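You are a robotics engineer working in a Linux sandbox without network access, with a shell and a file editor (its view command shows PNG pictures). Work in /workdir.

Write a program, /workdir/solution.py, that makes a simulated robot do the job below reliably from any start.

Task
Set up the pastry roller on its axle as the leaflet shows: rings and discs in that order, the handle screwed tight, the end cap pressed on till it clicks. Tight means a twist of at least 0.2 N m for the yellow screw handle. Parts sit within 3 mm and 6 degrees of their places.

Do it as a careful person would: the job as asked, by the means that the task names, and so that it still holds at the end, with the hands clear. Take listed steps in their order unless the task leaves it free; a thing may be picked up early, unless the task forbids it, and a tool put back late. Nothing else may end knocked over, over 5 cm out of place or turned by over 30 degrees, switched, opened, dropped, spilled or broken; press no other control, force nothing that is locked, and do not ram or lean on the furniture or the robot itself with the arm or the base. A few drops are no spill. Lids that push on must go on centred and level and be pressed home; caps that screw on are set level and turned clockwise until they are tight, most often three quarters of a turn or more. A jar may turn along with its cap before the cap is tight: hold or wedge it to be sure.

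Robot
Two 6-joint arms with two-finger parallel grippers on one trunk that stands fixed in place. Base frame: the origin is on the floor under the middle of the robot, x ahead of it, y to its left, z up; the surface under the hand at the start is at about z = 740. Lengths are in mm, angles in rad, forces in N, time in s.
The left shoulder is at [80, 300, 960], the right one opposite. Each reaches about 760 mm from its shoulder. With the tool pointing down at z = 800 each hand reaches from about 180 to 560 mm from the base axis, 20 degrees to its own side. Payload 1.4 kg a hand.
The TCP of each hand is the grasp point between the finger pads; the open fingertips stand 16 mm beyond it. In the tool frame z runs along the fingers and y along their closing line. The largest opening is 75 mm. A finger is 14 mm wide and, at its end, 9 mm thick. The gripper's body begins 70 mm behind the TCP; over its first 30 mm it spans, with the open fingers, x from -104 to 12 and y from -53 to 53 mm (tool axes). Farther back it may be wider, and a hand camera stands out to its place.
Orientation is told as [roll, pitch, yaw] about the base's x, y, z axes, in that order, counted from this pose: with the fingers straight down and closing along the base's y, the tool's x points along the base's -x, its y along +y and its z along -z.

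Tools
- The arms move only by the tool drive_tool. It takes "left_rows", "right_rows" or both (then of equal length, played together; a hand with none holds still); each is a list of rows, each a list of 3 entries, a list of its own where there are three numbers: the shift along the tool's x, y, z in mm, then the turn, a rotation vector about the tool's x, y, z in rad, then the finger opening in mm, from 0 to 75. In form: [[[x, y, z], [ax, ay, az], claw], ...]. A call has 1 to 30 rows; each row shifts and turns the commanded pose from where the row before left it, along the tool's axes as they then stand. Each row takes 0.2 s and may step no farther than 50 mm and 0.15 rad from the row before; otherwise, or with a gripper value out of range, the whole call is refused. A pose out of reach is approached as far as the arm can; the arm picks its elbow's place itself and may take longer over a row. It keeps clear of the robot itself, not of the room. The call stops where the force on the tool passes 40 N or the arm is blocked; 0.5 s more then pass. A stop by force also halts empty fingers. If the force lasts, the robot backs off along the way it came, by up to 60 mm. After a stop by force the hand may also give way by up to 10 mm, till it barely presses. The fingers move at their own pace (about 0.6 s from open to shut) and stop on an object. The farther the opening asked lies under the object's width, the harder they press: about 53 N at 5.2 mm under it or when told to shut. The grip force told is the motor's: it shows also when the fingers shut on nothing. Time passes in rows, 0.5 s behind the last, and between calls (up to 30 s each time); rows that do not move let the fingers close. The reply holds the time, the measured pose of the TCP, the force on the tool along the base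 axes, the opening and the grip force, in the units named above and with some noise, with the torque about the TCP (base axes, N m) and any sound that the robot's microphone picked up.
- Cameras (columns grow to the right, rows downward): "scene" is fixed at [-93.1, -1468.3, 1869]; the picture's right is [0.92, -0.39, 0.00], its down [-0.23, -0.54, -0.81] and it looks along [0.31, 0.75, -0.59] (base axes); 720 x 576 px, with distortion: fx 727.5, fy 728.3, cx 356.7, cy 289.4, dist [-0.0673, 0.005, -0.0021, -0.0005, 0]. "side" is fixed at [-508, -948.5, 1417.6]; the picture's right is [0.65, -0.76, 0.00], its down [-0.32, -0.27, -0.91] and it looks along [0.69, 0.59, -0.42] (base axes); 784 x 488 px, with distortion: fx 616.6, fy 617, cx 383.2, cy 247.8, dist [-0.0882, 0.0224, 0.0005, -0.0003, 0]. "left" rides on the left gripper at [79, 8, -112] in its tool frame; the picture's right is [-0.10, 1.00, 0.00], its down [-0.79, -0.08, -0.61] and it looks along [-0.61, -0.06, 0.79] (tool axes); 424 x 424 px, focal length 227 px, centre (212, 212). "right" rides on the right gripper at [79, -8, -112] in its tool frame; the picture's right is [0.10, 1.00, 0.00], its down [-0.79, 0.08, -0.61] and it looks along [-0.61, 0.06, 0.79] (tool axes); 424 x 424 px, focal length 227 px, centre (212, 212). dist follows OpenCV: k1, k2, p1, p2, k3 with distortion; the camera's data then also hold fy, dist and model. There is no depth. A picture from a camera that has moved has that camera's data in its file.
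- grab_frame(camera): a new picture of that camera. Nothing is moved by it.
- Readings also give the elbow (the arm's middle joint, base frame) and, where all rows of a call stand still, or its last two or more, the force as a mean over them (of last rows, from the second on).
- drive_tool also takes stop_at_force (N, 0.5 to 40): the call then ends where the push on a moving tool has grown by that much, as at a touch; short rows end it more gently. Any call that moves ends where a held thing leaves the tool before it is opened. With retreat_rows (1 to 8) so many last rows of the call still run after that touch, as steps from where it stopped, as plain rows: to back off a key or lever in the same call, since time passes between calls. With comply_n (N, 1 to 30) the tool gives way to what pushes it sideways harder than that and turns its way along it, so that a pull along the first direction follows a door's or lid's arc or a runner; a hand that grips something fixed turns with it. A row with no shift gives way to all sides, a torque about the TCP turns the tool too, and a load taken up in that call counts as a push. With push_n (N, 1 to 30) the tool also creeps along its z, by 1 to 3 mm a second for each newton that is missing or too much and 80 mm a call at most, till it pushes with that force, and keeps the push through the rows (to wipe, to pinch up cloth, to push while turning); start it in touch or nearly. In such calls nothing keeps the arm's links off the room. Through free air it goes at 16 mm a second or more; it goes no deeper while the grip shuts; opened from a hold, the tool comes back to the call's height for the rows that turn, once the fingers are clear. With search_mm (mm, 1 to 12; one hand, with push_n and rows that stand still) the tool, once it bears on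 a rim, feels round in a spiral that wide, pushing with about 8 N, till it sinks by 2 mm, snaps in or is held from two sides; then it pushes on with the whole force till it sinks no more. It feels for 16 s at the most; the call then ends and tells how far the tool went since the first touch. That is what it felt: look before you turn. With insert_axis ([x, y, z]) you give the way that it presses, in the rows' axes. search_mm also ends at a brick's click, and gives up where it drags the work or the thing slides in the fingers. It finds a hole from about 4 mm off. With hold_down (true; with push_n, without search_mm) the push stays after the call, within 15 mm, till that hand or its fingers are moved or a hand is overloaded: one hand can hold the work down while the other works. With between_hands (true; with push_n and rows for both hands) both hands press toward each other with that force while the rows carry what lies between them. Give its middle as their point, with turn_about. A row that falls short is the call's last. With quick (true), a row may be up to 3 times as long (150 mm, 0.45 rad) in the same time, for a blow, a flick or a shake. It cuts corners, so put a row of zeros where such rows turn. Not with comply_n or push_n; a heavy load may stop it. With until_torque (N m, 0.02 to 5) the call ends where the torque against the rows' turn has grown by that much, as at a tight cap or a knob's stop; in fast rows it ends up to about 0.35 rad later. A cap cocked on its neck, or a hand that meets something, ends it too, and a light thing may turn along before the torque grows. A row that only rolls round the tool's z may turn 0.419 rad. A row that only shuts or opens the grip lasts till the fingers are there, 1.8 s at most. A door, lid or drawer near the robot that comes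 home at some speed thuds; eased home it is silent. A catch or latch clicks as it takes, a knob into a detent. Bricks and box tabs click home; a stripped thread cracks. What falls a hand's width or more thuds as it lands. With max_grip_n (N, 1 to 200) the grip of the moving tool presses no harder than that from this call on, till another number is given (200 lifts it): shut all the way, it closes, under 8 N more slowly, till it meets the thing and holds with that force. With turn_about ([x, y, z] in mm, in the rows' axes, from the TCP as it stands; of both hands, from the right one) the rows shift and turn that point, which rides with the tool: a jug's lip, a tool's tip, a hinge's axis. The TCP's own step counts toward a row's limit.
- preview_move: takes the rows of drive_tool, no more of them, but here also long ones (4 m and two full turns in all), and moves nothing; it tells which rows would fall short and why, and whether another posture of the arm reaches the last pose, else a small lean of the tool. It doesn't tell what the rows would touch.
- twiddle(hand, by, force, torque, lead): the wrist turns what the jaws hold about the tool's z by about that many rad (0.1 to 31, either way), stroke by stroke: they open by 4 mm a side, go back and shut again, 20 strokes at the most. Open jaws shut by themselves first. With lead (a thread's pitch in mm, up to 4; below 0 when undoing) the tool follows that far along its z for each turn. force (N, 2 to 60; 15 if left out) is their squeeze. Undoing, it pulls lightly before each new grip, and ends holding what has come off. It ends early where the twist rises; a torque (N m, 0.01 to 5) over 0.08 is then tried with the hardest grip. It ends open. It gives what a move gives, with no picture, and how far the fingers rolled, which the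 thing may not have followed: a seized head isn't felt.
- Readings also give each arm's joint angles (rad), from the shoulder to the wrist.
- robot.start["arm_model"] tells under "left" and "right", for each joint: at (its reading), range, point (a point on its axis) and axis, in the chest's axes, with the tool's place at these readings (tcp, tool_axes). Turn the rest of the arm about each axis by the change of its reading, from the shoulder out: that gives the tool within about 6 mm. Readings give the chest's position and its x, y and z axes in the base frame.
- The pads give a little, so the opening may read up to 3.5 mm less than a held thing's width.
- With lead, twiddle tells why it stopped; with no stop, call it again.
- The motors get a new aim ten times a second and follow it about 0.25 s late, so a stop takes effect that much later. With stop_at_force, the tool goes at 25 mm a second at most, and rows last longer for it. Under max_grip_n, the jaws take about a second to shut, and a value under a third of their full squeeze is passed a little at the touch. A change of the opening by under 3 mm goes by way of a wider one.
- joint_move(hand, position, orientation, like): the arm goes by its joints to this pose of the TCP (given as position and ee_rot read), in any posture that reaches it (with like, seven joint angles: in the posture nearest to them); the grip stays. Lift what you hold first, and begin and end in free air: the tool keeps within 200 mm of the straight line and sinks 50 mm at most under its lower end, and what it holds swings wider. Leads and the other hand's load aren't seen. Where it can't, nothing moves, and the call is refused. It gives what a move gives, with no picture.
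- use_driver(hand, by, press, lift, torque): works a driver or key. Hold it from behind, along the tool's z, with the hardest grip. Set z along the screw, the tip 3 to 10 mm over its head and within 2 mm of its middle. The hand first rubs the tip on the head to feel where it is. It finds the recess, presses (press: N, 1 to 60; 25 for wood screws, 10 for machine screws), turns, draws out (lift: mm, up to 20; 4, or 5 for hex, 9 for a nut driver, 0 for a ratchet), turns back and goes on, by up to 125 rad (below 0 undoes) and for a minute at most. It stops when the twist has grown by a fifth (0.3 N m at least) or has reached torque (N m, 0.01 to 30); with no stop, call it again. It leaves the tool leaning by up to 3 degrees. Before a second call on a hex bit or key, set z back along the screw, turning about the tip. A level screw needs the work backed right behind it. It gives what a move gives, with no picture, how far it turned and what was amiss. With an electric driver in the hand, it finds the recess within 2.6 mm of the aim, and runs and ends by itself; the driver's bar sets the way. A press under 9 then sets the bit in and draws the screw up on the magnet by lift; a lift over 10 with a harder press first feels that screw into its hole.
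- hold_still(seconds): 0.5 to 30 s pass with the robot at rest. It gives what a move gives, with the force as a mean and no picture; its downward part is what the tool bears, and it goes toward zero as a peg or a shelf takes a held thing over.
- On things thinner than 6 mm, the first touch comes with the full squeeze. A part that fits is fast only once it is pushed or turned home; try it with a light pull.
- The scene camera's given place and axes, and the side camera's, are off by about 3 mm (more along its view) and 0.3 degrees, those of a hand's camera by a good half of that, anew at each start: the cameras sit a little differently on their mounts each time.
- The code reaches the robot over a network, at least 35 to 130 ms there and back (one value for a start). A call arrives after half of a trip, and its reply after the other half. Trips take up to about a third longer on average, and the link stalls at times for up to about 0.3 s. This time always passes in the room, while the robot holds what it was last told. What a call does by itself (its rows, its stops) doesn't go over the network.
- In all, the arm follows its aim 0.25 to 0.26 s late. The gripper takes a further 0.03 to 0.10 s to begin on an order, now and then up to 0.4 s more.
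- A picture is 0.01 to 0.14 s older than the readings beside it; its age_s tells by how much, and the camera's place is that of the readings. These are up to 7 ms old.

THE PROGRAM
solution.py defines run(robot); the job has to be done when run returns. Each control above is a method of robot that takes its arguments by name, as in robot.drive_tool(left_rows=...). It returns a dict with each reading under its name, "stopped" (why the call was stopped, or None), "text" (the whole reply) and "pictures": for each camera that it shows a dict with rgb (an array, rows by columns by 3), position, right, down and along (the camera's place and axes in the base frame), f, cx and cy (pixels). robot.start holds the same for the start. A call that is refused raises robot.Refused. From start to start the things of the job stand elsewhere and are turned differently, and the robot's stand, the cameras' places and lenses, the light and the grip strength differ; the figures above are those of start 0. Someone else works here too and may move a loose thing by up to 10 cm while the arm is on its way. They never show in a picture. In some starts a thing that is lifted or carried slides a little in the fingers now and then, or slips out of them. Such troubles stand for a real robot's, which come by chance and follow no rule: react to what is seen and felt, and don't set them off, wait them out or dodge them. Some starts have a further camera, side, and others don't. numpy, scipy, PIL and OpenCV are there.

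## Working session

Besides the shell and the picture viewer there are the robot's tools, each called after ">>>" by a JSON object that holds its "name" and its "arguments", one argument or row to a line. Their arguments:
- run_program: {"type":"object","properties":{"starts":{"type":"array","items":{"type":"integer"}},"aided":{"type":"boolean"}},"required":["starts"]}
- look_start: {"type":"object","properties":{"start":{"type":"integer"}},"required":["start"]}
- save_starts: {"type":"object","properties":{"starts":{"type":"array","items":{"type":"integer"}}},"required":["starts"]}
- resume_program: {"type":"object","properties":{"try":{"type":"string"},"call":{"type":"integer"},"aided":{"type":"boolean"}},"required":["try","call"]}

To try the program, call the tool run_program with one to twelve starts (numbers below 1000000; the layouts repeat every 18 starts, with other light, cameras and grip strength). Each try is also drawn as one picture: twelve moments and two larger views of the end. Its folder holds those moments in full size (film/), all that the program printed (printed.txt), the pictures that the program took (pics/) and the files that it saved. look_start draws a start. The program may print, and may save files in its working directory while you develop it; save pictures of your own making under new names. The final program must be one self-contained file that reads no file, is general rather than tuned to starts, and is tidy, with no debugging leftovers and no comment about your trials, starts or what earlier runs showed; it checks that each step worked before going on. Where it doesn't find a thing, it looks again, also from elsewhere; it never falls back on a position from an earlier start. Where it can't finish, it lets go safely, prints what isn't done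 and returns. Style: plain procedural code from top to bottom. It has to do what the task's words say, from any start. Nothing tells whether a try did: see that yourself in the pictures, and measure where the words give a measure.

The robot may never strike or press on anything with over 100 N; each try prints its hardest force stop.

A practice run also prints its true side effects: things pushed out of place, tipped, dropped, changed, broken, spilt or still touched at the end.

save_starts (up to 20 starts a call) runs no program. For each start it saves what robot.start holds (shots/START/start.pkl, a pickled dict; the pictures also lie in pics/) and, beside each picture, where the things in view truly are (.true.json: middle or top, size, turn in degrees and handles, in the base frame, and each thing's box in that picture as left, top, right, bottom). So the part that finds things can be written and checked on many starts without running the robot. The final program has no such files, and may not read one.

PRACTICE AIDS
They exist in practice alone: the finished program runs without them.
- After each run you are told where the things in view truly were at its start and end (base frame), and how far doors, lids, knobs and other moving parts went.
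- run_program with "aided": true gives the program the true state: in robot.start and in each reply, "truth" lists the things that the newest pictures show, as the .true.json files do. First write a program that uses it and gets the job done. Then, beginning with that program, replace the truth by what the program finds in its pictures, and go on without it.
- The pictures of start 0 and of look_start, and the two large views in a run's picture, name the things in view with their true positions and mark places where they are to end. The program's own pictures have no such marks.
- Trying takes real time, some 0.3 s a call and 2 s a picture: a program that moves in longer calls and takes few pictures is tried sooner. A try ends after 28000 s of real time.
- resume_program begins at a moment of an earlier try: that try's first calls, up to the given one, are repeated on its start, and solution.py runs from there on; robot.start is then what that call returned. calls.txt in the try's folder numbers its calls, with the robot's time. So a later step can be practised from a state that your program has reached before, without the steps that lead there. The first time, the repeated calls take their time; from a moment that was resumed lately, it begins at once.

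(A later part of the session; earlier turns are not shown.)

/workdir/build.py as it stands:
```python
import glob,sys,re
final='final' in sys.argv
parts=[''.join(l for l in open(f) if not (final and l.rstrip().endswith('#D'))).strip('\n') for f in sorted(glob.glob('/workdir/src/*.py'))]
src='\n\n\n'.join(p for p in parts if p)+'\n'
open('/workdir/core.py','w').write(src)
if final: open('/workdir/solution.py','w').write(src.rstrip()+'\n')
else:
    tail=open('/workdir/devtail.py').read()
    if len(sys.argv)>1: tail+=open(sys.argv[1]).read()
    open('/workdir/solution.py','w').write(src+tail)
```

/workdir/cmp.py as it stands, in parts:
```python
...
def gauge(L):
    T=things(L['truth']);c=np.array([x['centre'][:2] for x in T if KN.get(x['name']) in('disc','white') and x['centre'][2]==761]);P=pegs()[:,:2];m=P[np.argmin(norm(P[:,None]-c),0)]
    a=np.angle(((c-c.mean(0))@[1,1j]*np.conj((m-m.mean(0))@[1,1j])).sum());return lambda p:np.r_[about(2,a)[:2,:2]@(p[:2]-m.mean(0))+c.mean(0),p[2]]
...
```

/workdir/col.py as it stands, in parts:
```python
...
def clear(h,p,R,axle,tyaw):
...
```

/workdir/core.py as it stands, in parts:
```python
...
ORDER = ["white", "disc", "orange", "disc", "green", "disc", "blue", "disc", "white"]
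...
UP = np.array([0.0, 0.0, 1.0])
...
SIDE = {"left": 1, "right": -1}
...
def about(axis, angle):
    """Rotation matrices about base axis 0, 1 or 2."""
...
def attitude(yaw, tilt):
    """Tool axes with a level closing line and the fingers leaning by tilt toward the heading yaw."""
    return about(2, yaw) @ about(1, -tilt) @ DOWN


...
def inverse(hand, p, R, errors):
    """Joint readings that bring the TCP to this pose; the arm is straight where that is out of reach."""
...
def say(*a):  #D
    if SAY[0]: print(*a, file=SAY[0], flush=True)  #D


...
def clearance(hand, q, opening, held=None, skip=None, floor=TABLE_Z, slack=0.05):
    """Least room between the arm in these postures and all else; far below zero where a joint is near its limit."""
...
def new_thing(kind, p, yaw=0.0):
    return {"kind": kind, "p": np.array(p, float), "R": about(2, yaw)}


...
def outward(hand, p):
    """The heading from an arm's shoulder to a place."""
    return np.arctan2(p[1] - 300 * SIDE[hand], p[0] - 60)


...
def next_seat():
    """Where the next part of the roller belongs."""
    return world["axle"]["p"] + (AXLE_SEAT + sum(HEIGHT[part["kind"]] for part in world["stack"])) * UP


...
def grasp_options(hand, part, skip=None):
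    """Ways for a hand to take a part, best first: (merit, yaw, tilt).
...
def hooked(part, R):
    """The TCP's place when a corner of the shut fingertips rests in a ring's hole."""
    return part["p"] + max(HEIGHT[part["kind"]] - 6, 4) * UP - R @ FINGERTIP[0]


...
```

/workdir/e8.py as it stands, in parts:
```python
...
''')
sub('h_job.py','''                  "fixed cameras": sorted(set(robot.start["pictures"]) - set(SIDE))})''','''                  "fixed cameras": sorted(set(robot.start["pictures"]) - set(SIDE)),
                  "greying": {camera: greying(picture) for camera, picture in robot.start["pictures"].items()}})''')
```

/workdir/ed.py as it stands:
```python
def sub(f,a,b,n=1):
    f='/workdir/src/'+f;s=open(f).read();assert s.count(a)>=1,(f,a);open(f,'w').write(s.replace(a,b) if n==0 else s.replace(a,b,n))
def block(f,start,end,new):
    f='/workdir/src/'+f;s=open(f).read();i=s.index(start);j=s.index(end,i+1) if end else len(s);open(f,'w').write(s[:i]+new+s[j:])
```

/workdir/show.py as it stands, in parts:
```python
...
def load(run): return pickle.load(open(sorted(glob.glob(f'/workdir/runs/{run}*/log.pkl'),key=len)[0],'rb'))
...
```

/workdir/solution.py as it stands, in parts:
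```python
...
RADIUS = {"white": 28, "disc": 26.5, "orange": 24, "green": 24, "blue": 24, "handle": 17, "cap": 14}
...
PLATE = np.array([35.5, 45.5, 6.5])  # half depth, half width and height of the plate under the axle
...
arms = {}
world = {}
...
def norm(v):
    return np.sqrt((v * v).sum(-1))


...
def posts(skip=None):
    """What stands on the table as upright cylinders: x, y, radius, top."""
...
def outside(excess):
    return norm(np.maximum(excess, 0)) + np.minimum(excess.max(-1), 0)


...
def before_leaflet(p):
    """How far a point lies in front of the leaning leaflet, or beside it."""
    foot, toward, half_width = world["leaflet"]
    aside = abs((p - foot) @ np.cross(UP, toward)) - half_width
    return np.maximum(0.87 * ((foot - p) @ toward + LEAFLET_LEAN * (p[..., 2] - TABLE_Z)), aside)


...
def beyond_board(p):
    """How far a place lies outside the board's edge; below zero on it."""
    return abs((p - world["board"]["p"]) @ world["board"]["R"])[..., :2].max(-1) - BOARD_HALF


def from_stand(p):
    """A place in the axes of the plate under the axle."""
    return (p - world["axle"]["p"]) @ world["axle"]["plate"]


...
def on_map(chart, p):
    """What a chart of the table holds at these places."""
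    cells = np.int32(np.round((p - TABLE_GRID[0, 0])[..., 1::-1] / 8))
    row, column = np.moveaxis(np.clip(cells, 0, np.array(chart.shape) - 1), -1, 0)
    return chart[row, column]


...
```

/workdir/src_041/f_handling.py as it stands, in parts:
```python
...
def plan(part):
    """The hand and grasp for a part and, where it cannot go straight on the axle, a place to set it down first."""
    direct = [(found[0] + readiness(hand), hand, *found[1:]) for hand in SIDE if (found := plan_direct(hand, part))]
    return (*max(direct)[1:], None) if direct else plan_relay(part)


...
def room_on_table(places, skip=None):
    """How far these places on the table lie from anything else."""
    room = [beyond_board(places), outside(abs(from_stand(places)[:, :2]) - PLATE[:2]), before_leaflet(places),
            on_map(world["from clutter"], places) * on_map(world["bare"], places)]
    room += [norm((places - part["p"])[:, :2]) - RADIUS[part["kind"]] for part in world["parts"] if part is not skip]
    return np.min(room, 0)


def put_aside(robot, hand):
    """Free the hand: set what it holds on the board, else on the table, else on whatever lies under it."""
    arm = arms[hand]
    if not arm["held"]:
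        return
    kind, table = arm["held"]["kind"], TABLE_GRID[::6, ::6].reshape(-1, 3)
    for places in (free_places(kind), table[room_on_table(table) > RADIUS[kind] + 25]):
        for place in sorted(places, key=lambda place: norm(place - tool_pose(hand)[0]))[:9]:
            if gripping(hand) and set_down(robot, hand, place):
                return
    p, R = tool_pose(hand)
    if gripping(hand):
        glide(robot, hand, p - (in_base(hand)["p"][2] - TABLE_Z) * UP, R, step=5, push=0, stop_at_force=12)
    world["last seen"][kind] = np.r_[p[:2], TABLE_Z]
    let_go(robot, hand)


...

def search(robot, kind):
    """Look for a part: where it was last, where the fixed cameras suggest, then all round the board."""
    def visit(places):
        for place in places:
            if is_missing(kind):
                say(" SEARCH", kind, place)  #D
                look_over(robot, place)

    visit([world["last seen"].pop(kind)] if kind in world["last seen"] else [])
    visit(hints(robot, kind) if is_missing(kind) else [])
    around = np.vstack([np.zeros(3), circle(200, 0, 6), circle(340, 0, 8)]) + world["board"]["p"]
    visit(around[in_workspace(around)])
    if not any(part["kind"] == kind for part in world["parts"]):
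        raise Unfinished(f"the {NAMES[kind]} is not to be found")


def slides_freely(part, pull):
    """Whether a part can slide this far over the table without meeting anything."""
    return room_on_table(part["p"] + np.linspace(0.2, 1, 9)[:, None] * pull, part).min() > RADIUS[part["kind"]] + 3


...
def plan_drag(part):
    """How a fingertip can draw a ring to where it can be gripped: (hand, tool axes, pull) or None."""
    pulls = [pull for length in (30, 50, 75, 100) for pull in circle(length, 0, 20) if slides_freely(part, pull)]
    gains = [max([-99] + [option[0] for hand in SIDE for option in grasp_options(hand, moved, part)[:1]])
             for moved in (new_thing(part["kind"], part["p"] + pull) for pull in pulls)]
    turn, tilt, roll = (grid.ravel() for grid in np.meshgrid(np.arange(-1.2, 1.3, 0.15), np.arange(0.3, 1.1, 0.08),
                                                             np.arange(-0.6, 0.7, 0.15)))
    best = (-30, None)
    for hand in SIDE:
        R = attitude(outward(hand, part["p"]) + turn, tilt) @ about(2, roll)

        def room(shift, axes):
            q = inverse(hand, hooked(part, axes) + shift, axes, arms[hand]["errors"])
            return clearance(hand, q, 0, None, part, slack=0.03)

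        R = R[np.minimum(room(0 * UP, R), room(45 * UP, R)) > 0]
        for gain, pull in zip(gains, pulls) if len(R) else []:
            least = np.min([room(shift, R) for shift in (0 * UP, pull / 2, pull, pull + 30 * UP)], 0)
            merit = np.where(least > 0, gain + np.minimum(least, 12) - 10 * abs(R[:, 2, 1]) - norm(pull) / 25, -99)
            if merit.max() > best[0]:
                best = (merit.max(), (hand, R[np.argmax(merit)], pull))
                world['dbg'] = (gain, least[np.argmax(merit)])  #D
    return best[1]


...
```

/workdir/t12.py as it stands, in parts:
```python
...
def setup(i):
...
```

View /workdir/v/a.png

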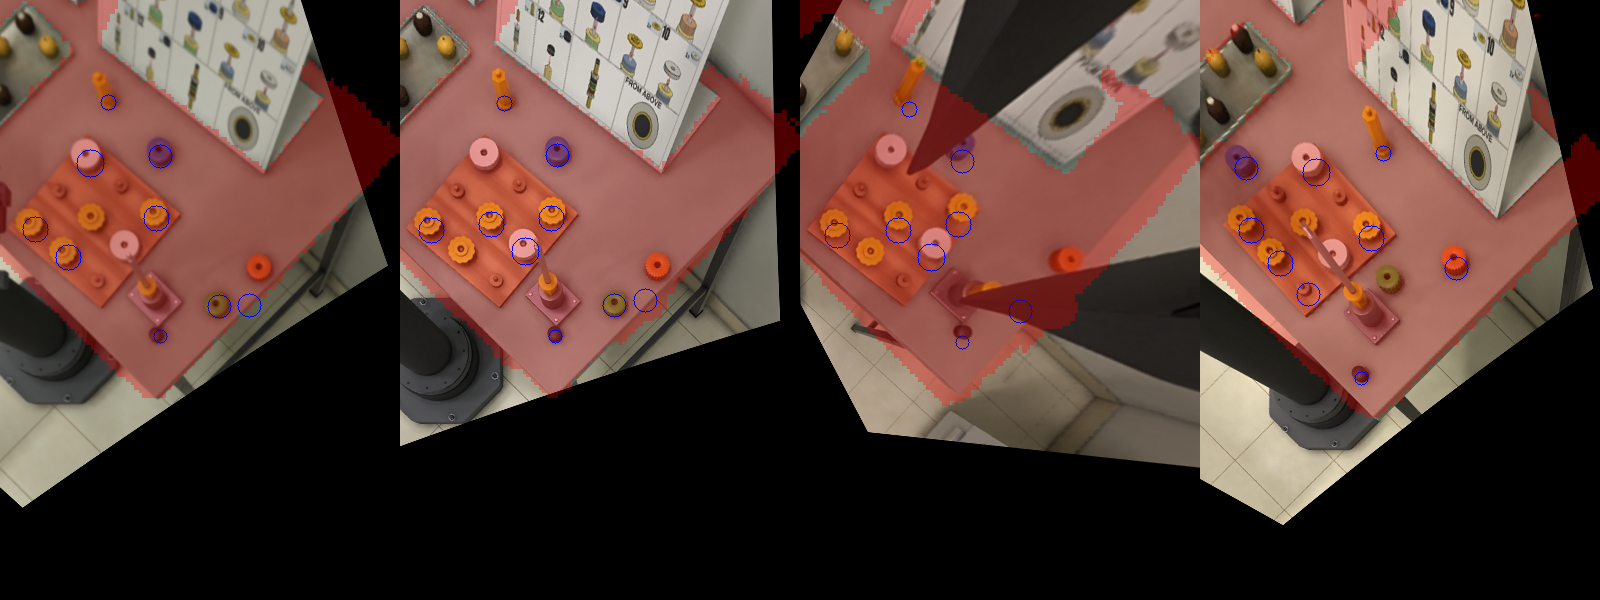

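```bash
cd /workdir && cat t36.py; cat cmp.py | head -30; grep -n "room_on_table" src/*.py
```

```text
# planning stress test: loose parts permuted, arm errors drawn
from t12 import *
import core
def simulate(i,shift,seed):
    setup(i);g=np.random.default_rng(seed)
    for h in SIDE:
        E=pickle.load(open('errs.pkl','rb'))[h];arms[h]['errors']=E[g.integers(len(E))]
    loose=[p for p in world['parts'] if p['kind'] not in('white','disc')];P=[p['p'].copy() for p in loose]
    for k,p in enumerate(loose): p['p']=np.r_[P[(k+shift)%5][:2],740];p['R']=about(2,g.uniform(0,6))
    for p in loose:
        if beyond_board(p['p'])<RADIUS[p['kind']]-3: p['p'][2]=748
    world['wanted']=ORDER+['handle','cap'];o=[]
    for k in ORDER+['handle','cap']:
        for step in range(4):
            C=[(w,p) for p in world['parts'] if will_be_shut_in(p) and (w:=plan_relay(p))]
            if not C: break
            w,p=C[0];o.append('*rescue-%s-%s-at%d'%(p['kind'],w[0][0],len(world['stack'])));p['p']=w[3];p['R']=np.eye(3);world['at work']=w[0];arms[w[0]]['sightings']=[1]*9
        for step in range(6):
            C=[(plan(p),p) for p in world['parts'] if p['kind']==k];C.sort(key=lambda c:(c[0] is None,c[0] is not None and c[0][3] is not None));pl,p=C[0]
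            if pl is None:
                d=plan_drag(p) if k!='handle' else None
                if d is None: o.append('FAIL-%s%s'%(k,np.round(p['p'][:2])));break
                o.append('drag'+d[0][0].upper());p['p']=p['p']+d[2];world['at work']=d[0];arms[d[0]]['sightings']=[1]*9;continue
            h=pl[0];world['at work']=h;arms[h]['sightings']=[1]*9
            s=''
            if k=='handle' and pl[3] is None: _,a,b=widest_stroke(h,in_tool(p,*grasp_pose(p,*pl[1:3])));s='/%d'%round(np.degrees(a-b))
            o.append(k[0]+h[0].upper()+'%d'%round(np.degrees(pl[2]))+('' if pl[3] is None else '*')+s)
            if pl[3] is None: break
            p['p']=pl[3];p['R']=np.eye(3)
        else: o.append('FAIL-loop')
        world['parts']=[x for x in world['parts'] if x is not p];world['stack'].append(new_thing(k,next_seat()));world['wanted'].remove(k)
    return o
if __name__=='__main__':
  for sh in map(int,sys.argv[1].split(',')):
    for i in range(18):
        o=simulate(i,sh,i+100*sh+int(sys.argv[2]));print(sh,i,*[x for x in o if 'FAIL' in x or 'drag' in x or '*' in x or '/' in x],flush=True)
from show import *
from s1 import KN
def things(t): return t['things'] if isinstance(t,dict) else t
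def gauge(L):
    T=things(L['truth']);c=np.array([x['centre'][:2] for x in T if KN.get(x['name']) in('disc','white') and x['centre'][2]==761]);P=pegs()[:,:2];m=P[np.argmin(norm(P[:,None]-c),0)]
    a=np.angle(((c-c.mean(0))@[1,1j]*np.conj((m-m.mean(0))@[1,1j])).sum());return lambda p:np.r_[about(2,a)[:2,:2]@(p[:2]-m.mean(0))+c.mean(0),p[2]]
if __name__=='__main__':
  L=load(sys.argv[1]);lo,hi=(int(a) for a in sys.argv[2:4])
  for e in L['log']:
    h=e['cam']
    if h not in SIDE or not lo<=e['n']<=hi: continue
    v=restore(e)
    if not arms[h]['held']: continue
    G=gauge(L);b=in_base(h);C=b['p']+b['R'][:,2]*HEIGHT[b['kind']]/2;T=things(e['truth'])
    t=min((x for x in T if KN.get(x['name'])==b['kind']),key=lambda x:norm(G(C)-x['centre']));A=[x['centre'] for x in things(L['truth']) if 'axle' in x['name']]
    print(e['n'],b['kind'],'est-true',G(C)-t['centre'],'tilt',t['tilt'],'true-axle',np.array(t['centre'])[:2]-A[0][:2] if A else '','est-axle',(C-world['axle']['p'])[:2],'z',t['centre'][2],'axle err',(G(world['axle']['p'])-A[0])[:2] if A else '')
src/f_handling.py:367:def room_on_table(places, skip=None):
src/f_handling.py:381:    for places in (free_places(kind), table[room_on_table(table) > RADIUS[kind] + 25]):
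src/f_handling.py:438:    return room_on_table(part["p"] + np.linspace(0.2, 1, 9)[:, None] * pull, part).min() > RADIUS[part["kind"]] + 3
```

```bash
cd /workdir && cat t12.py; nproc; python3 build.py >/dev/null; cp final_041.py solution.py; time python3 t36.py 0 0 2>&1 | tail -20
```

```text
from core import *
from s1 import tr,KN
import pickle,time,sys,json
AX={5:(509,-102),7:(545,-137),12:(474,4),14:(474,-66),15:(438,-31),16:(388,-482),17:(438,-31)}
def setup(i):
    s=pickle.load(open(f'shots/{i}/start.pkl','rb'));T=tr(i);world.clear();world.update(parts=[],stack=[]);world['at work']='right';world['bare']=np.ones(TABLE_GRID.shape[:2],bool);world['from clutter']=np.full(TABLE_GRID.shape[:2],999.)
    for h in SIDE: meet_arm(s,h);y=.8*SIDE[h];arms[h]['q']=inverse(h,np.array([60,300*SIDE[h],1070])+220*heading(np.float64(y)),attitude(y,.35),AS_READ)
    arms['right']['sightings']=[1]*9
    world['board']=new_thing('board',[*T[3]['centre'][:2],740],np.radians(T[3]['yaw']))
    A=[x['centre'][:2] for f in('scene','side','right') for x in (json.load(open(f'shots/{i}/pics/000_{f}.true.json'))['things'] if f in s['pictures'] else []) if 'axle' in x['name']]
    a=A[0] if A else AX[i];world['axle']=new_thing('axle',[*a,740]);hd=heading(np.float64(0 if i in(0,4,6,9,10,16) else np.pi/4));world['axle']['plate']=about(2,np.arctan2(hd[1],hd[0]));world['leaflet']=(world['axle']['p']+298*hd,hd,1000.)
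    for x in T[:11]:
        k=KN[x['name']];world['parts'].append({**new_thing(k,np.array(x['centre'])-UP*HEIGHT[k]/2,np.radians(x['yaw'])),'level':True})
if __name__=='__main__':
  for i in map(int,sys.argv[1:]) if sys.argv[1:] else range(18):
    setup(i);t=time.time();o=[]
    for k in ORDER+['handle','cap']:
        C=[(plan(p),p) for p in world['parts'] if p['kind']==k];C.sort(key=lambda c:(c[0] is None,c[0] is not None and c[0][3] is not None));pl,p=C[0]
        if pl is None:
            d=plan_drag(p);print(k,d and (d[0],d[1][:,2],d[1][2,1],d[2]))
        o.append(k[0].upper()+'!!%s'%p['p'][:2] if pl is None else k[0]+pl[0][0].upper()+'%d'%round(np.degrees(pl[2]))+('' if pl[3] is None else '*'))
        world['parts']=[x for x in world['parts'] if x is not p];world['stack'].append(new_thing(k,next_seat()))
    print(i,*o,'%.0fs'%(time.time()-t),flush=True)
2
Still running in the background as job /tmp/bash_jobs.1000/eb625cae8d65 (pid 7429).
```

```bash
cd /workdir && python3 - <<'EOF'
from ed import *
block('f_handling.py','def room_on_table(places, skip=None):','def put_aside(robot, hand):','''def room_on_table(kind, places, skip=None):
    """How far a part at these places on the table would lie from anything else, and from falling off.

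    Pictures do not tell the table's top from its side, so only the span of the things found on it is trusted.
    """
    room = [beyond_board(places), outside(abs(from_stand(places)[:, :2]) - PLATE[:2]), before_leaflet(places),
            on_map(world["from clutter"], places) * on_map(world["bare"], places)]
    room += [norm((places - part["p"])[:, :2]) - RADIUS[part["kind"]] for part in world["parts"] if part is not skip]
    span = cv2.convexHull(np.float32(np.vstack([world["first posts"], posts()])[:, :2]))
    inside = np.array([cv2.pointPolygonTest(span, place[:2].tolist(), True) for place in places])
    return np.minimum(np.min(room, 0) - RADIUS[kind], inside + 8)


''')
sub('f_handling.py','table[room_on_table(table) > RADIUS[kind] + 25]','table[room_on_table(kind, table) > 25]')
sub('f_handling.py','''    """Whether a part can slide this far over the table without meeting anything."""
    return room_on_table(part["p"] + np.linspace(0.2, 1, 9)[:, None] * pull, part).min() > RADIUS[part["kind"]] + 3''','''    """Whether a part can slide this far over the table without meeting anything or nearing the edge."""
    return room_on_table(part["kind"], part["p"] + np.linspace(0.2, 1, 9)[:, None] * pull, part).min() > 3''')
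sub('h_job.py','''            search(robot, kind)
    for p in''','''            search(robot, kind)
    world["first posts"] = posts()
    for p in''')
EOF
cat ed.py; sed -n 362,392p src/f_handling.py; python3 build.py; cp final_041.py solution.py
cat > t80.py <<'EOF'
# replan logged drags with the table span
from show import *
import re
for run in sys.argv[1:]:
    L=load(run);txt=open(glob.glob(f'runs/{run}*/say.txt')[0]).read().split('\n')
    first=pickle.load(open(glob.glob(f'runs/{run}*/a_0.pkl')[0],'rb'))
    arms.update(first[0]);world.clear();world.update(first[1]);F=posts()
    n=0
    for l in txt:
        m=re.match(r' \[(\d+)\] picture',l)
        if m: n=int(m.group(1))
        if l.startswith('DRAG'):
            e=[e for e in L['log'] if e['n']>n][0];a,w=pickle.loads(e['state']);arms.update(a);world.clear();world.update(w);world['first posts']=F
            xy=np.array(re.findall(r'-?\d+\.?\d*',l)[:2],float);p=min(world['parts'],key=lambda p:norm(p['p'][:2]-xy))
            d=plan_drag(p);print(run,l[:70],'->',d and (d[0],d[2].round(0),np.round(world['dbg'],1)),flush=True)
            if d:
                p['p']=p['p']+d[2];print('    then',plan(p),flush=True)
EOF
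cat /tmp/bash_jobs.1000/eb625cae8d65/stdout | tail -20
```

```text
def sub(f,a,b,n=1):
    f='/workdir/src/'+f;s=open(f).read();assert s.count(a)>=1,(f,a);open(f,'w').write(s.replace(a,b) if n==0 else s.replace(a,b,n))
def block(f,start,end,new):
    f='/workdir/src/'+f;s=open(f).read();i=s.index(start);j=s.index(end,i+1) if end else len(s);open(f,'w').write(s[:i]+new+s[j:])
    world["moved"].add(kind)
    let_go(robot, hand)
    return True


def room_on_table(kind, places, skip=None):
    """How far a part at these places on the table would lie from anything else, and from falling off.

    Pictures do not tell the table's top from its side, so only the span of the things found on it is trusted.
    """
    room = [beyond_board(places), outside(abs(from_stand(places)[:, :2]) - PLATE[:2]), before_leaflet(places),
            on_map(world["from clutter"], places) * on_map(world["bare"], places)]
    room += [norm((places - part["p"])[:, :2]) - RADIUS[part["kind"]] for part in world["parts"] if part is not skip]
    span = cv2.convexHull(np.float32(np.vstack([world["first posts"], posts()])[:, :2]))
    inside = np.array([cv2.pointPolygonTest(span, place[:2].tolist(), True) for place in places])
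    return np.minimum(np.min(room, 0) - RADIUS[kind], inside + 8)


def put_aside(robot, hand):
    """Free the hand: set what it holds on the board, else on the table, else on whatever lies under it."""
    arm = arms[hand]
    if not arm["held"]:
        return
    kind, table = arm["held"]["kind"], TABLE_GRID[::6, ::6].reshape(-1, 3)
    for places in (free_places(kind), table[room_on_table(kind, table) > 25]):
        for place in sorted(places, key=lambda place: norm(place - tool_pose(hand)[0]))[:9]:
            if gripping(hand) and set_down(robot, hand, place):
                return
    p, R = tool_pose(hand)
    if gripping(hand):
        glide(robot, hand, p - (in_base(hand)["p"][2] - TABLE_Z) * UP, R, step=5, push=0, stop_at_force=12)
def setup(i):
    s=pickle.load(open(f'shots/{i}/start.pkl','rb'));T=tr(i);world.clear();world.update(parts=[],stack=[]);world['at work']='right';world['bare']=np.ones(TABLE_GRID.shape[:2],bool);world['from clutter']=np.full(TABLE_GRID.shape[:2],999.)
    for h in SIDE: meet_arm(s,h);y=.8*SIDE[h];arms[h]['q']=inverse(h,np.array([60,300*SIDE[h],1070])+220*heading(np.float64(y)),attitude(y,.35),AS_READ)
    arms['right']['sightings']=[1]*9
    world['board']=new_thing('board',[*T[3]['centre'][:2],740],np.radians(T[3]['yaw']))
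    A=[x['centre'][:2] for f in('scene','side','right') for x in (json.load(open(f'shots/{i}/pics/000_{f}.true.json'))['things'] if f in s['pictures'] else []) if 'axle' in x['name']]
    a=A[0] if A else AX[i];world['axle']=new_thing('axle',[*a,740]);hd=heading(np.float64(0 if i in(0,4,6,9,10,16) else np.pi/4));world['axle']['plate']=about(2,np.arctan2(hd[1],hd[0]));world['leaflet']=(world['axle']['p']+298*hd,hd,1000.)
    for x in T[:11]:
        k=KN[x['name']];world['parts'].append({**new_thing(k,np.array(x['centre'])-UP*HEIGHT[k]/2,np.radians(x['yaw'])),'level':True})
if __name__=='__main__':
  for i in map(int,sys.argv[1:]) if sys.argv[1:] else range(18):
    setup(i);t=time.time();o=[]
    for k in ORDER+['handle','cap']:
        C=[(plan(p),p) for p in world['parts'] if p['kind']==k];C.sort(key=lambda c:(c[0] is None,c[0] is not None and c[0][3] is not None));pl,p=C[0]
        if pl is None:
            d=plan_drag(p);print(k,d and (d[0],d[1][:,2],d[1][2,1],d[2]))
        o.append(k[0].upper()+'!!%s'%p['p'][:2] if pl is None else k[0]+pl[0][0].upper()+'%d'%round(np.degrees(pl[2]))+('' if pl[3] is None else '*'))
        world['parts']=[x for x in world['parts'] if x is not p];world['stack'].append(new_thing(k,next_seat()))
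    print(i,*o,'%.0fs'%(time.time()-t),flush=True)
2
```

```bash
cd /workdir && timeout 560 python3 t80.py 040_start1010 030_start146 029_start128 032_start151 029_start133 041_start1013 032_start149 040_start169
```

```text
040_start1010 DRAG right [719.2  -38.92 740.  ] [-23.18 -71.33   0.  ] [ 0.48  0.71  -> ('right', array([-40., -29.,   0.]), array([9.6, 5.5]))
    then ('right', np.float64(0.881893640868892), np.float64(0.8726646259971648), None)
030_start146 DRAG right [713.23 -39.26 740.  ] [-23.18 -71.33   0.  ] [ 0.47  0.71  -> ('right', array([-40., -29.,   0.]), array([9.1, 5.5]))
    then ('right', np.float64(0.7100705103640672), np.float64(0.8726646259971648), None)
029_start128 DRAG right [724.68 -49.96 740.  ] [-23.18 -71.33   0.  ] [ 0.49  0.7   -> ('right', array([-40., -29.,   0.]), array([9.5, 5.5]))
    then ('right', np.float64(0.8633680531525187), np.float64(0.8726646259971648), None)
032_start151 DRAG right [713.49 -37.54 740.  ] [-47.55 -15.45   0.  ] [ 0.8   0.07  -> ('right', array([-48., -15.,   0.]), array([12.9,  5.7]))
    then ('right', np.float64(0.03801437412370007), np.float64(0.8726646259971648), None)
029_start133 DRAG right [715.3  -37.44 740.  ] [-47.55 -15.45   0.  ] [ 0.8   0.07  -> ('right', array([-48., -15.,   0.]), array([11.8,  5.8]))
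    then ('right', np.float64(0.037122809399193324), np.float64(0.8726646259971648), None)
041_start1013 DRAG left [669.03 -41.22 740.  ] [-44.08  60.68   0.  ] [ 0.46 -0.66 - -> ('left', array([-44.,  61.,   0.]), array([17. , 12.6]))
    then ('right', np.float64(0.16557023790007802), np.float64(0.7853981633974483), None)
041_start1013 DRAG left [670.98 -42.94 740.  ] [-44.08  60.68   0.  ] [ 0.46 -0.66 - -> ('left', array([-44.,  61.,   0.]), array([17.1, 12.6]))
    then ('left', np.float64(-0.6365004506324341), np.float64(0.6981317007977318), None)
032_start149 DRAG left [679.26 -49.29 740.  ] [-30.9   95.11   0.  ] [ 0.55 -0.59 - -> ('left', array([-44.,  61.,   0.]), array([15.1, 13.1]))
    then ('right', np.float64(0.14713827454119405), np.float64(0.8726646259971648), None)
032_start149 DRAG left [681.11 -48.28 740.  ] [-44.08  60.68   0.  ] [ 0.46 -0.66 - -> ('left', array([-44.,  61.,   0.]), array([17.1, 12.6]))
    then ('left', np.float64(-0.6369175395632929), np.float64(0.6981317007977318), None)
040_start169 DRAG right [713.43 -32.51 740.  ] [-47.55 -15.45   0.  ] [ 0.8   0.07  -> ('right', array([-48., -15.,   0.]), array([13.7,  7.1]))
    then ('right', np.float64(0.04514579993745049), np.float64(0.7853981633974483), None)
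```

```bash
cd /workdir && tail -22 /tmp/bash_jobs.1000/eb625cae8d65/stdout; cat /tmp/bash_jobs.1000/eb625cae8d65/stderr; grep -c . stress.txt; grep -E "drag|FAIL" stress.txt | head -50
```

```text
        o.append(k[0].upper()+'!!%s'%p['p'][:2] if pl is None else k[0]+pl[0][0].upper()+'%d'%round(np.degrees(pl[2]))+('' if pl[3] is None else '*'))
        world['parts']=[x for x in world['parts'] if x is not p];world['stack'].append(new_thing(k,next_seat()))
    print(i,*o,'%.0fs'%(time.time()-t),flush=True)
2
0 0 hR30/120
0 1 hL40/60
0 2 FAIL-orange[716. -43.] hL55/60
0 3 hR50/120
0 4 hR30/120
0 5 dragL hR45/120
0 6 hR30/120
0 7 *rescue-green-r-at0 dragL hL60/60
0 8 hR40/120
0 9 hR30/120
0 10 hR30/120
0 11 hR45/120
0 12 hL50/120
0 13 hR55/120
0 14 hR40/120
0 15 dL-15* hL45/120
0 16 hR30/120
0 17 gL-20* dL-15* hR30/120

real	10m29.611s
user	9m43.501s
sys	0m32.256s
77
0 2 dragR hL50/60
0 7 *rescue-green-r-at0 dragL hL60/60
1 2 hR45/120 FAIL-cap[716. -43.]
1 7 *rescue-orange-r-at0 hR45/120 dragL
2 2 FAIL-handle[716. -43.]
3 2 FAIL-blue[716. -43.] hR40/120
3 7 dragL hR55/120
4 2 dragR hR55/120
```

```bash
cd /workdir && cat > t81.py <<'EOF'
# reach of far rings under the arm errors of real runs (gauge corrected)
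from cmp import *
from t12 import setup
import os
if not os.path.exists('gauged.pkl'):
    S=[]
    for f in sorted(glob.glob('runs/0[234]*/log.pkl')):
        if f[5:8]<'025': continue
        L=pickle.load(open(f,'rb'));a,w=L['state'];arms.update(a);world.clear();world.update(w)
        if not L['truth'] or len(w['stack'])<11: continue
        try: G=gauge(L)
        except Exception as e: continue
        o=G(np.zeros(3));M=np.array([G(e)-o for e in np.eye(3)]).T
        S.append((f,o,M,{h:a[h]['errors'] for h in SIDE},w['axle']['p']))
    pickle.dump(S,open('gauged.pkl','wb'))
S=pickle.load(open('gauged.pkl','rb'))
def place(i,s):
    f,o,M,E,_=s;setup(i);inv=lambda p:np.r_[(M.T@(p-o))[:2],p[2]]
    for t in world['parts']+[world['board'],world['axle']]: t['p']=inv(t['p']);t['R']=M.T@t['R']
    world['leaflet']=(inv(world['leaflet'][0]),M.T@world['leaflet'][1],1000.)
    for h in SIDE: arms[h]['errors']=E[h]
    world['first posts']=posts();world['wanted']=ORDER+['handle','cap']
def upto(kind):
    for k in ORDER[:ORDER.index(kind)]:
        p=[p for p in world['parts'] if p['kind']==k][0];world['parts']=[x for x in world['parts'] if x is not p];world['stack'].append(new_thing(k,next_seat()));world['wanted'].remove(k)
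    return [p for p in world['parts'] if p['kind']==kind][0]
if __name__=='__main__':
    i,kind=int(sys.argv[1]),sys.argv[2]
    for s in S:
        if abs(s[4][1])>200: continue
        place(i,s);p=upto(kind);n=sum(len(grasp_options(h,p)) for h in SIDE);d=plan_drag(p)
        print(s[0][5:-8],'grasps',n,d and (d[0],d[2].round(0)[:2].tolist(),np.round(world['dbg'],1).tolist()),flush=True)
EOF
timeout 570 python3 t81.py 2 orange
```

```text
028_start119 grasps 0 None
028_start120 grasps 0 ('right', [-40.0, -29.0], [10.7, 5.5])
028_start121 grasps 0 ('right', [-40.0, -29.0], [5.9, 5.0])
028_start122 grasps 0 None
028_start123 grasps 0 ('right', [-40.0, -29.0], [9.5, 5.5])
028_start125 grasps 0 ('right', [-48.0, -15.0], [3.8, 7.3])
028_start95 grasps 0 ('right', [-71.0, -23.0], [11.6, 3.5])
028_start97 grasps 0 ('right', [-40.0, -29.0], [11.4, 7.2])
029_start127 grasps 0 ('right', [-40.0, -29.0], [8.6, 5.5])
029_start128 grasps 0 ('right', [-40.0, -29.0], [10.1, 5.5])
029_start129 grasps 0 None
029_start130 grasps 0 ('right', [-40.0, -29.0], [6.0, 4.9])
029_start131 grasps 0 ('right', [-40.0, -29.0], [7.4, 4.9])
029_start133 grasps 0 ('right', [-40.0, -29.0], [10.9, 7.3])
029_start134 grasps 0 ('right', [-40.0, -29.0], [13.0, 10.2])
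030_start137 grasps 0 None
030_start138 grasps 0 ('right', [-48.0, -15.0], [9.8, 7.5])
030_start139 grasps 0 ('right', [-71.0, -23.0], [11.4, 0.5])
030_start140 grasps 0 None
030_start141 grasps 0 ('right', [-40.0, -29.0], [10.1, 5.5])
030_start143 grasps 0 ('right', [-40.0, -29.0], [6.7, 4.7])
030_start145 grasps 0 ('right', [-40.0, -29.0], [8.3, 5.5])
030_start146 grasps 0 ('right', [-71.0, -23.0], [11.8, 3.7])
030_start147 grasps 0 None
030_start148 grasps 0 ('right', [-40.0, -29.0], [5.9, 5.0])
032_start149 grasps 0 ('right', [-71.0, -23.0], [11.6, 3.3])
032_start151 grasps 0 ('right', [-40.0, -29.0], [11.3, 7.2])
032_start152 grasps 0 ('right', [-48.0, -15.0], [12.9, 12.6])
032_start155 grasps 0 None
032_start156 grasps 0 ('right', [-40.0, -29.0], [10.9, 5.5])
032_start157 grasps 0 ('right', [-40.0, -29.0], [5.3, 4.6])
032_start158 grasps 0 None
032_start159 grasps 0 ('right', [-40.0, -29.0], [10.2, 5.5])
040_start1009 grasps 0 ('right', [-40.0, -29.0], [9.3, 5.5])
040_start1010 grasps 0 ('right', [-71.0, -23.0], [12.3, 3.6])
040_start1011 grasps 0 None
040_start1012 grasps 0 ('right', [-40.0, -29.0], [5.7, 4.3])
040_start1074 grasps 0 ('right', [-48.0, -15.0], [9.6, 7.5])
040_start1076 grasps 0 None
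040_start1077 grasps 0 ('right', [-40.0, -29.0], [10.0, 5.5])
040_start169 grasps 0 ('right', [-40.0, -29.0], [11.5, 7.2])
041_start1013 grasps 0 ('right', [-40.0, -29.0], [7.3, 4.9])
```

```bash
cd /workdir && cat > t82.py <<'EOF'
from t81 import *
np.set_printoptions(precision=2,suppress=True,linewidth=170)
for s in S:
    if not any(s[0].endswith('start%d/log.pkl'%n) for n in (119,122,129,137,140,147,155,158,1011,1076,120,128)): continue
    place(2,s);p=upto('orange');h='right'
    turn,tilt,roll=(g.ravel() for g in np.meshgrid(np.arange(-1.2,1.3,0.075),np.arange(0.3,1.4,0.04),np.arange(-0.9,1,0.075)))
    R=attitude(outward(h,p['p'])+turn,tilt)@about(2,roll);out=[]
    q=inverse(h,hooked(p,R),R,arms[h]['errors']);q2=inverse(h,hooked(p,R)+45*UP,R,arms[h]['errors'])
    c=np.minimum(clearance(h,q,0,None,p,slack=0.03),clearance(h,q2,0,None,p,slack=0.03));k=np.argmax(c)
    print(s[0][5:-8],'reachable',(c>-90).sum(),'ok',(c>0).sum(),'best %.1f'%c[k],np.array([turn[k],tilt[k],roll[k]]),q[k],'off',arms[h]['errors'][:13].round(3)[[1,2,3,6,7,8]],flush=True)
EOF
timeout 570 python3 t82.py
```

```text
028_start119 reachable 4150 ok 65 best 11.3 [0.15 0.98 0.97] [0.26 1.55 0.45 0.22 1.36 0.89] off [  0.02  -0.01  -0.05   0.71 -10.41   0.42]
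028_start120 reachable 5652 ok 246 best 19.3 [0.22 0.94 0.82] [0.28 1.51 0.48 0.22 1.32 0.59] off [ 0.01  0.    0.02  0.12  1.93 -4.74]
028_start122 reachable 4011 ok 64 best 10.8 [0.15 1.02 0.82] [0.28 1.53 0.52 0.14 1.37 0.73] off [ -0.     0.    -0.06 -13.34  -2.16   0.92]
029_start128 reachable 5262 ok 184 best 17.1 [0.22 0.94 0.9 ] [0.27 1.53 0.44 0.25 1.33 0.69] off [  0.01  -0.    -0.    12.62 -18.18  -0.54]
029_start129 reachable 3294 ok 36 best 7.3 [0.07 1.02 0.97] [0.29 1.55 0.5  0.14 1.45 0.79] off [  0.01  -0.02  -0.05 -21.5   -4.98   1.34]
030_start137 reachable 4200 ok 71 best 12.3 [0.15 0.98 0.9 ] [0.27 1.55 0.44 0.23 1.36 0.81] off [  0.01  -0.    -0.05  -7.31 -10.22  -0.04]
030_start140 reachable 4095 ok 72 best 11.1 [0.15 1.02 0.82] [0.27 1.52 0.52 0.14 1.36 0.72] off [  0.     0.01  -0.06 -16.79   3.46   1.77]
030_start147 reachable 3380 ok 41 best 7.3 [0.07 1.02 0.97] [0.29 1.53 0.53 0.12 1.45 0.79] off [ -0.    -0.01  -0.05 -16.1   -9.75  -0.18]
032_start155 reachable 4177 ok 73 best 11.3 [0.15 1.02 0.82] [0.27 1.51 0.55 0.12 1.35 0.74] off [  0.01  -0.    -0.05 -11.56  -2.37   0.66]
032_start158 reachable 3928 ok 60 best 10.4 [0.15 1.02 0.82] [0.27 1.55 0.46 0.17 1.36 0.72] off [  0.     0.    -0.06 -18.71   7.56   0.77]
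040_start1011 reachable 3370 ok 41 best 7.6 [0.07 1.02 0.9 ] [0.29 1.55 0.49 0.15 1.44 0.71] off [ -0.01  -0.01  -0.05 -25.45  -2.85  -0.4 ]
040_start1076 reachable 4029 ok 65 best 10.2 [0.15 1.02 0.82] [0.28 1.53 0.51 0.14 1.36 0.73] off [  0.     0.01  -0.06 -13.65   3.91   1.7 ]
```

```bash
cd /workdir && python3 - <<'EOF'
from ed import *
sub('f_handling.py','''np.meshgrid(np.arange(-1.2, 1.3, 0.15), np.arange(0.3, 1.1, 0.08),
                                                             np.arange(-0.6, 0.7, 0.15)))''','''np.meshgrid(np.arange(-1.2, 1.3, 0.1), np.arange(0.3, 1.1, 0.06),
                                                             np.arange(-1.05, 1.1, 0.15)))''')
EOF
python3 build.py; cp final_041.py solution.py
sed -i "s/np.round(world\['dbg'\],1).tolist())/np.round(world['dbg'],1).tolist(),'tilt %.0f roll %.2f'%(np.degrees(np.arccos(-d[1][2,2])),np.arctan2(d[1][2,1],-d[1][2,0])))/" t81.py
time timeout 570 python3 t81.py 2 orange
```

```text
028_start119 grasps 0 ('left', [-61.0, 44.0], [10.0, 14.9], 'tilt 62 roll 0.90')
028_start120 grasps 0 ('left', [-95.0, 31.0], [15.0, 11.9], 'tilt 58 roll 0.75')
028_start121 grasps 0 ('left', [-61.0, 44.0], [7.5, 11.1], 'tilt 62 roll 1.05')
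028_start122 grasps 0 ('right', [-40.0, -29.0], [3.3, 2.8], 'tilt 62 roll -0.60')
028_start123 grasps 0 ('left', [-61.0, 44.0], [10.6, 14.9], 'tilt 62 roll 0.90')
028_start125 grasps 0 ('right', [-48.0, -15.0], [3.8, 7.3], 'tilt 58 roll -0.60')
028_start95 grasps 0 ('left', [-61.0, 44.0], [13.4, 17.7], 'tilt 58 roll 0.75')
028_start97 grasps 0 ('right', [-40.0, -29.0], [11.4, 7.2], 'tilt 55 roll -0.30')
029_start127 grasps 0 ('left', [-61.0, 44.0], [12.6, 15.9], 'tilt 58 roll 0.90')
029_start128 grasps 0 ('right', [-40.0, -29.0], [10.1, 5.5], 'tilt 58 roll -0.45')
029_start129 grasps 0 ('left', [-61.0, 44.0], [10.8, 14.8], 'tilt 62 roll 0.90')
029_start130 grasps 0 ('left', [-61.0, 44.0], [9.0, 12.4], 'tilt 62 roll 0.90')
029_start131 grasps 0 ('left', [-61.0, 44.0], [13.4, 17.7], 'tilt 58 roll 0.75')
029_start133 grasps 0 ('right', [-40.0, -29.0], [10.9, 7.3], 'tilt 55 roll -0.30')
029_start134 grasps 0 ('right', [-40.0, -29.0], [13.0, 9.5], 'tilt 55 roll -0.30')
030_start137 grasps 0 ('left', [-61.0, 44.0], [9.8, 14.9], 'tilt 62 roll 0.90')
030_start138 grasps 0 ('left', [-44.0, 61.0], [12.2, 14.5], 'tilt 58 roll -0.90')
030_start139 grasps 0 ('right', [-71.0, -23.0], [11.4, 0.7], 'tilt 58 roll -0.45')
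030_start140 grasps 0 ('left', [-44.0, 61.0], [7.3, 13.1], 'tilt 62 roll -1.05')
030_start141 grasps 0 ('left', [-61.0, 44.0], [9.7, 14.9], 'tilt 62 roll 0.90')
030_start143 grasps 0 ('right', [-40.0, -29.0], [6.7, 4.7], 'tilt 58 roll -0.60')
030_start145 grasps 0 ('left', [-61.0, 44.0], [12.4, 15.8], 'tilt 58 roll 0.90')
030_start146 grasps 0 ('left', [-61.0, 44.0], [12.7, 17.2], 'tilt 58 roll 0.90')
030_start147 grasps 0 ('left', [-61.0, 44.0], [11.3, 15.0], 'tilt 62 roll 0.90')
030_start148 grasps 0 ('left', [-61.0, 44.0], [8.4, 12.5], 'tilt 62 roll 0.90')
032_start149 grasps 0 ('left', [-61.0, 44.0], [13.4, 17.7], 'tilt 58 roll 0.75')
032_start151 grasps 0 ('right', [-40.0, -29.0], [11.3, 7.4], 'tilt 55 roll -0.30')
032_start152 grasps 0 ('right', [-48.0, -15.0], [12.9, 11.3], 'tilt 55 roll -0.45')
032_start155 grasps 0 ('left', [-61.0, 44.0], [9.6, 12.4], 'tilt 62 roll 0.90')
032_start156 grasps 0 ('left', [-61.0, 44.0], [11.7, 16.8], 'tilt 58 roll 0.90')
032_start157 grasps 0 ('right', [-40.0, -29.0], [5.3, 4.6], 'tilt 58 roll -0.60')
032_start158 grasps 0 ('right', [-40.0, -29.0], [3.3, 2.7], 'tilt 62 roll -0.60')
032_start159 grasps 0 ('left', [-61.0, 44.0], [9.9, 14.9], 'tilt 62 roll 0.90')
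040_start1009 grasps 0 ('left', [-61.0, 44.0], [12.2, 16.2], 'tilt 58 roll 0.90')
040_start1010 grasps 0 ('left', [-61.0, 44.0], [12.3, 16.6], 'tilt 58 roll 0.90')
040_start1011 grasps 0 ('left', [-61.0, 44.0], [11.0, 14.7], 'tilt 62 roll 0.90')
040_start1012 grasps 0 ('left', [-61.0, 44.0], [8.6, 11.1], 'tilt 62 roll 0.90')
040_start1074 grasps 0 ('left', [-44.0, 61.0], [13.4, 17.2], 'tilt 58 roll 0.90')
040_start1076 grasps 0 ('left', [-44.0, 61.0], [6.9, 13.1], 'tilt 62 roll -1.05')
040_start1077 grasps 0 ('left', [-61.0, 44.0], [10.7, 14.9], 'tilt 62 roll 0.90')
040_start169 grasps 0 ('right', [-40.0, -29.0], [11.5, 7.6], 'tilt 55 roll -0.30')
041_start1013 grasps 0 ('left', [-61.0, 44.0], [13.4, 17.7], 'tilt 58 roll 0.75')
real	2m32.542s
user	2m28.694s
sys	0m1.098s
```

```bash
cd /workdir && python3 build.py
```

```text
(no output)
```

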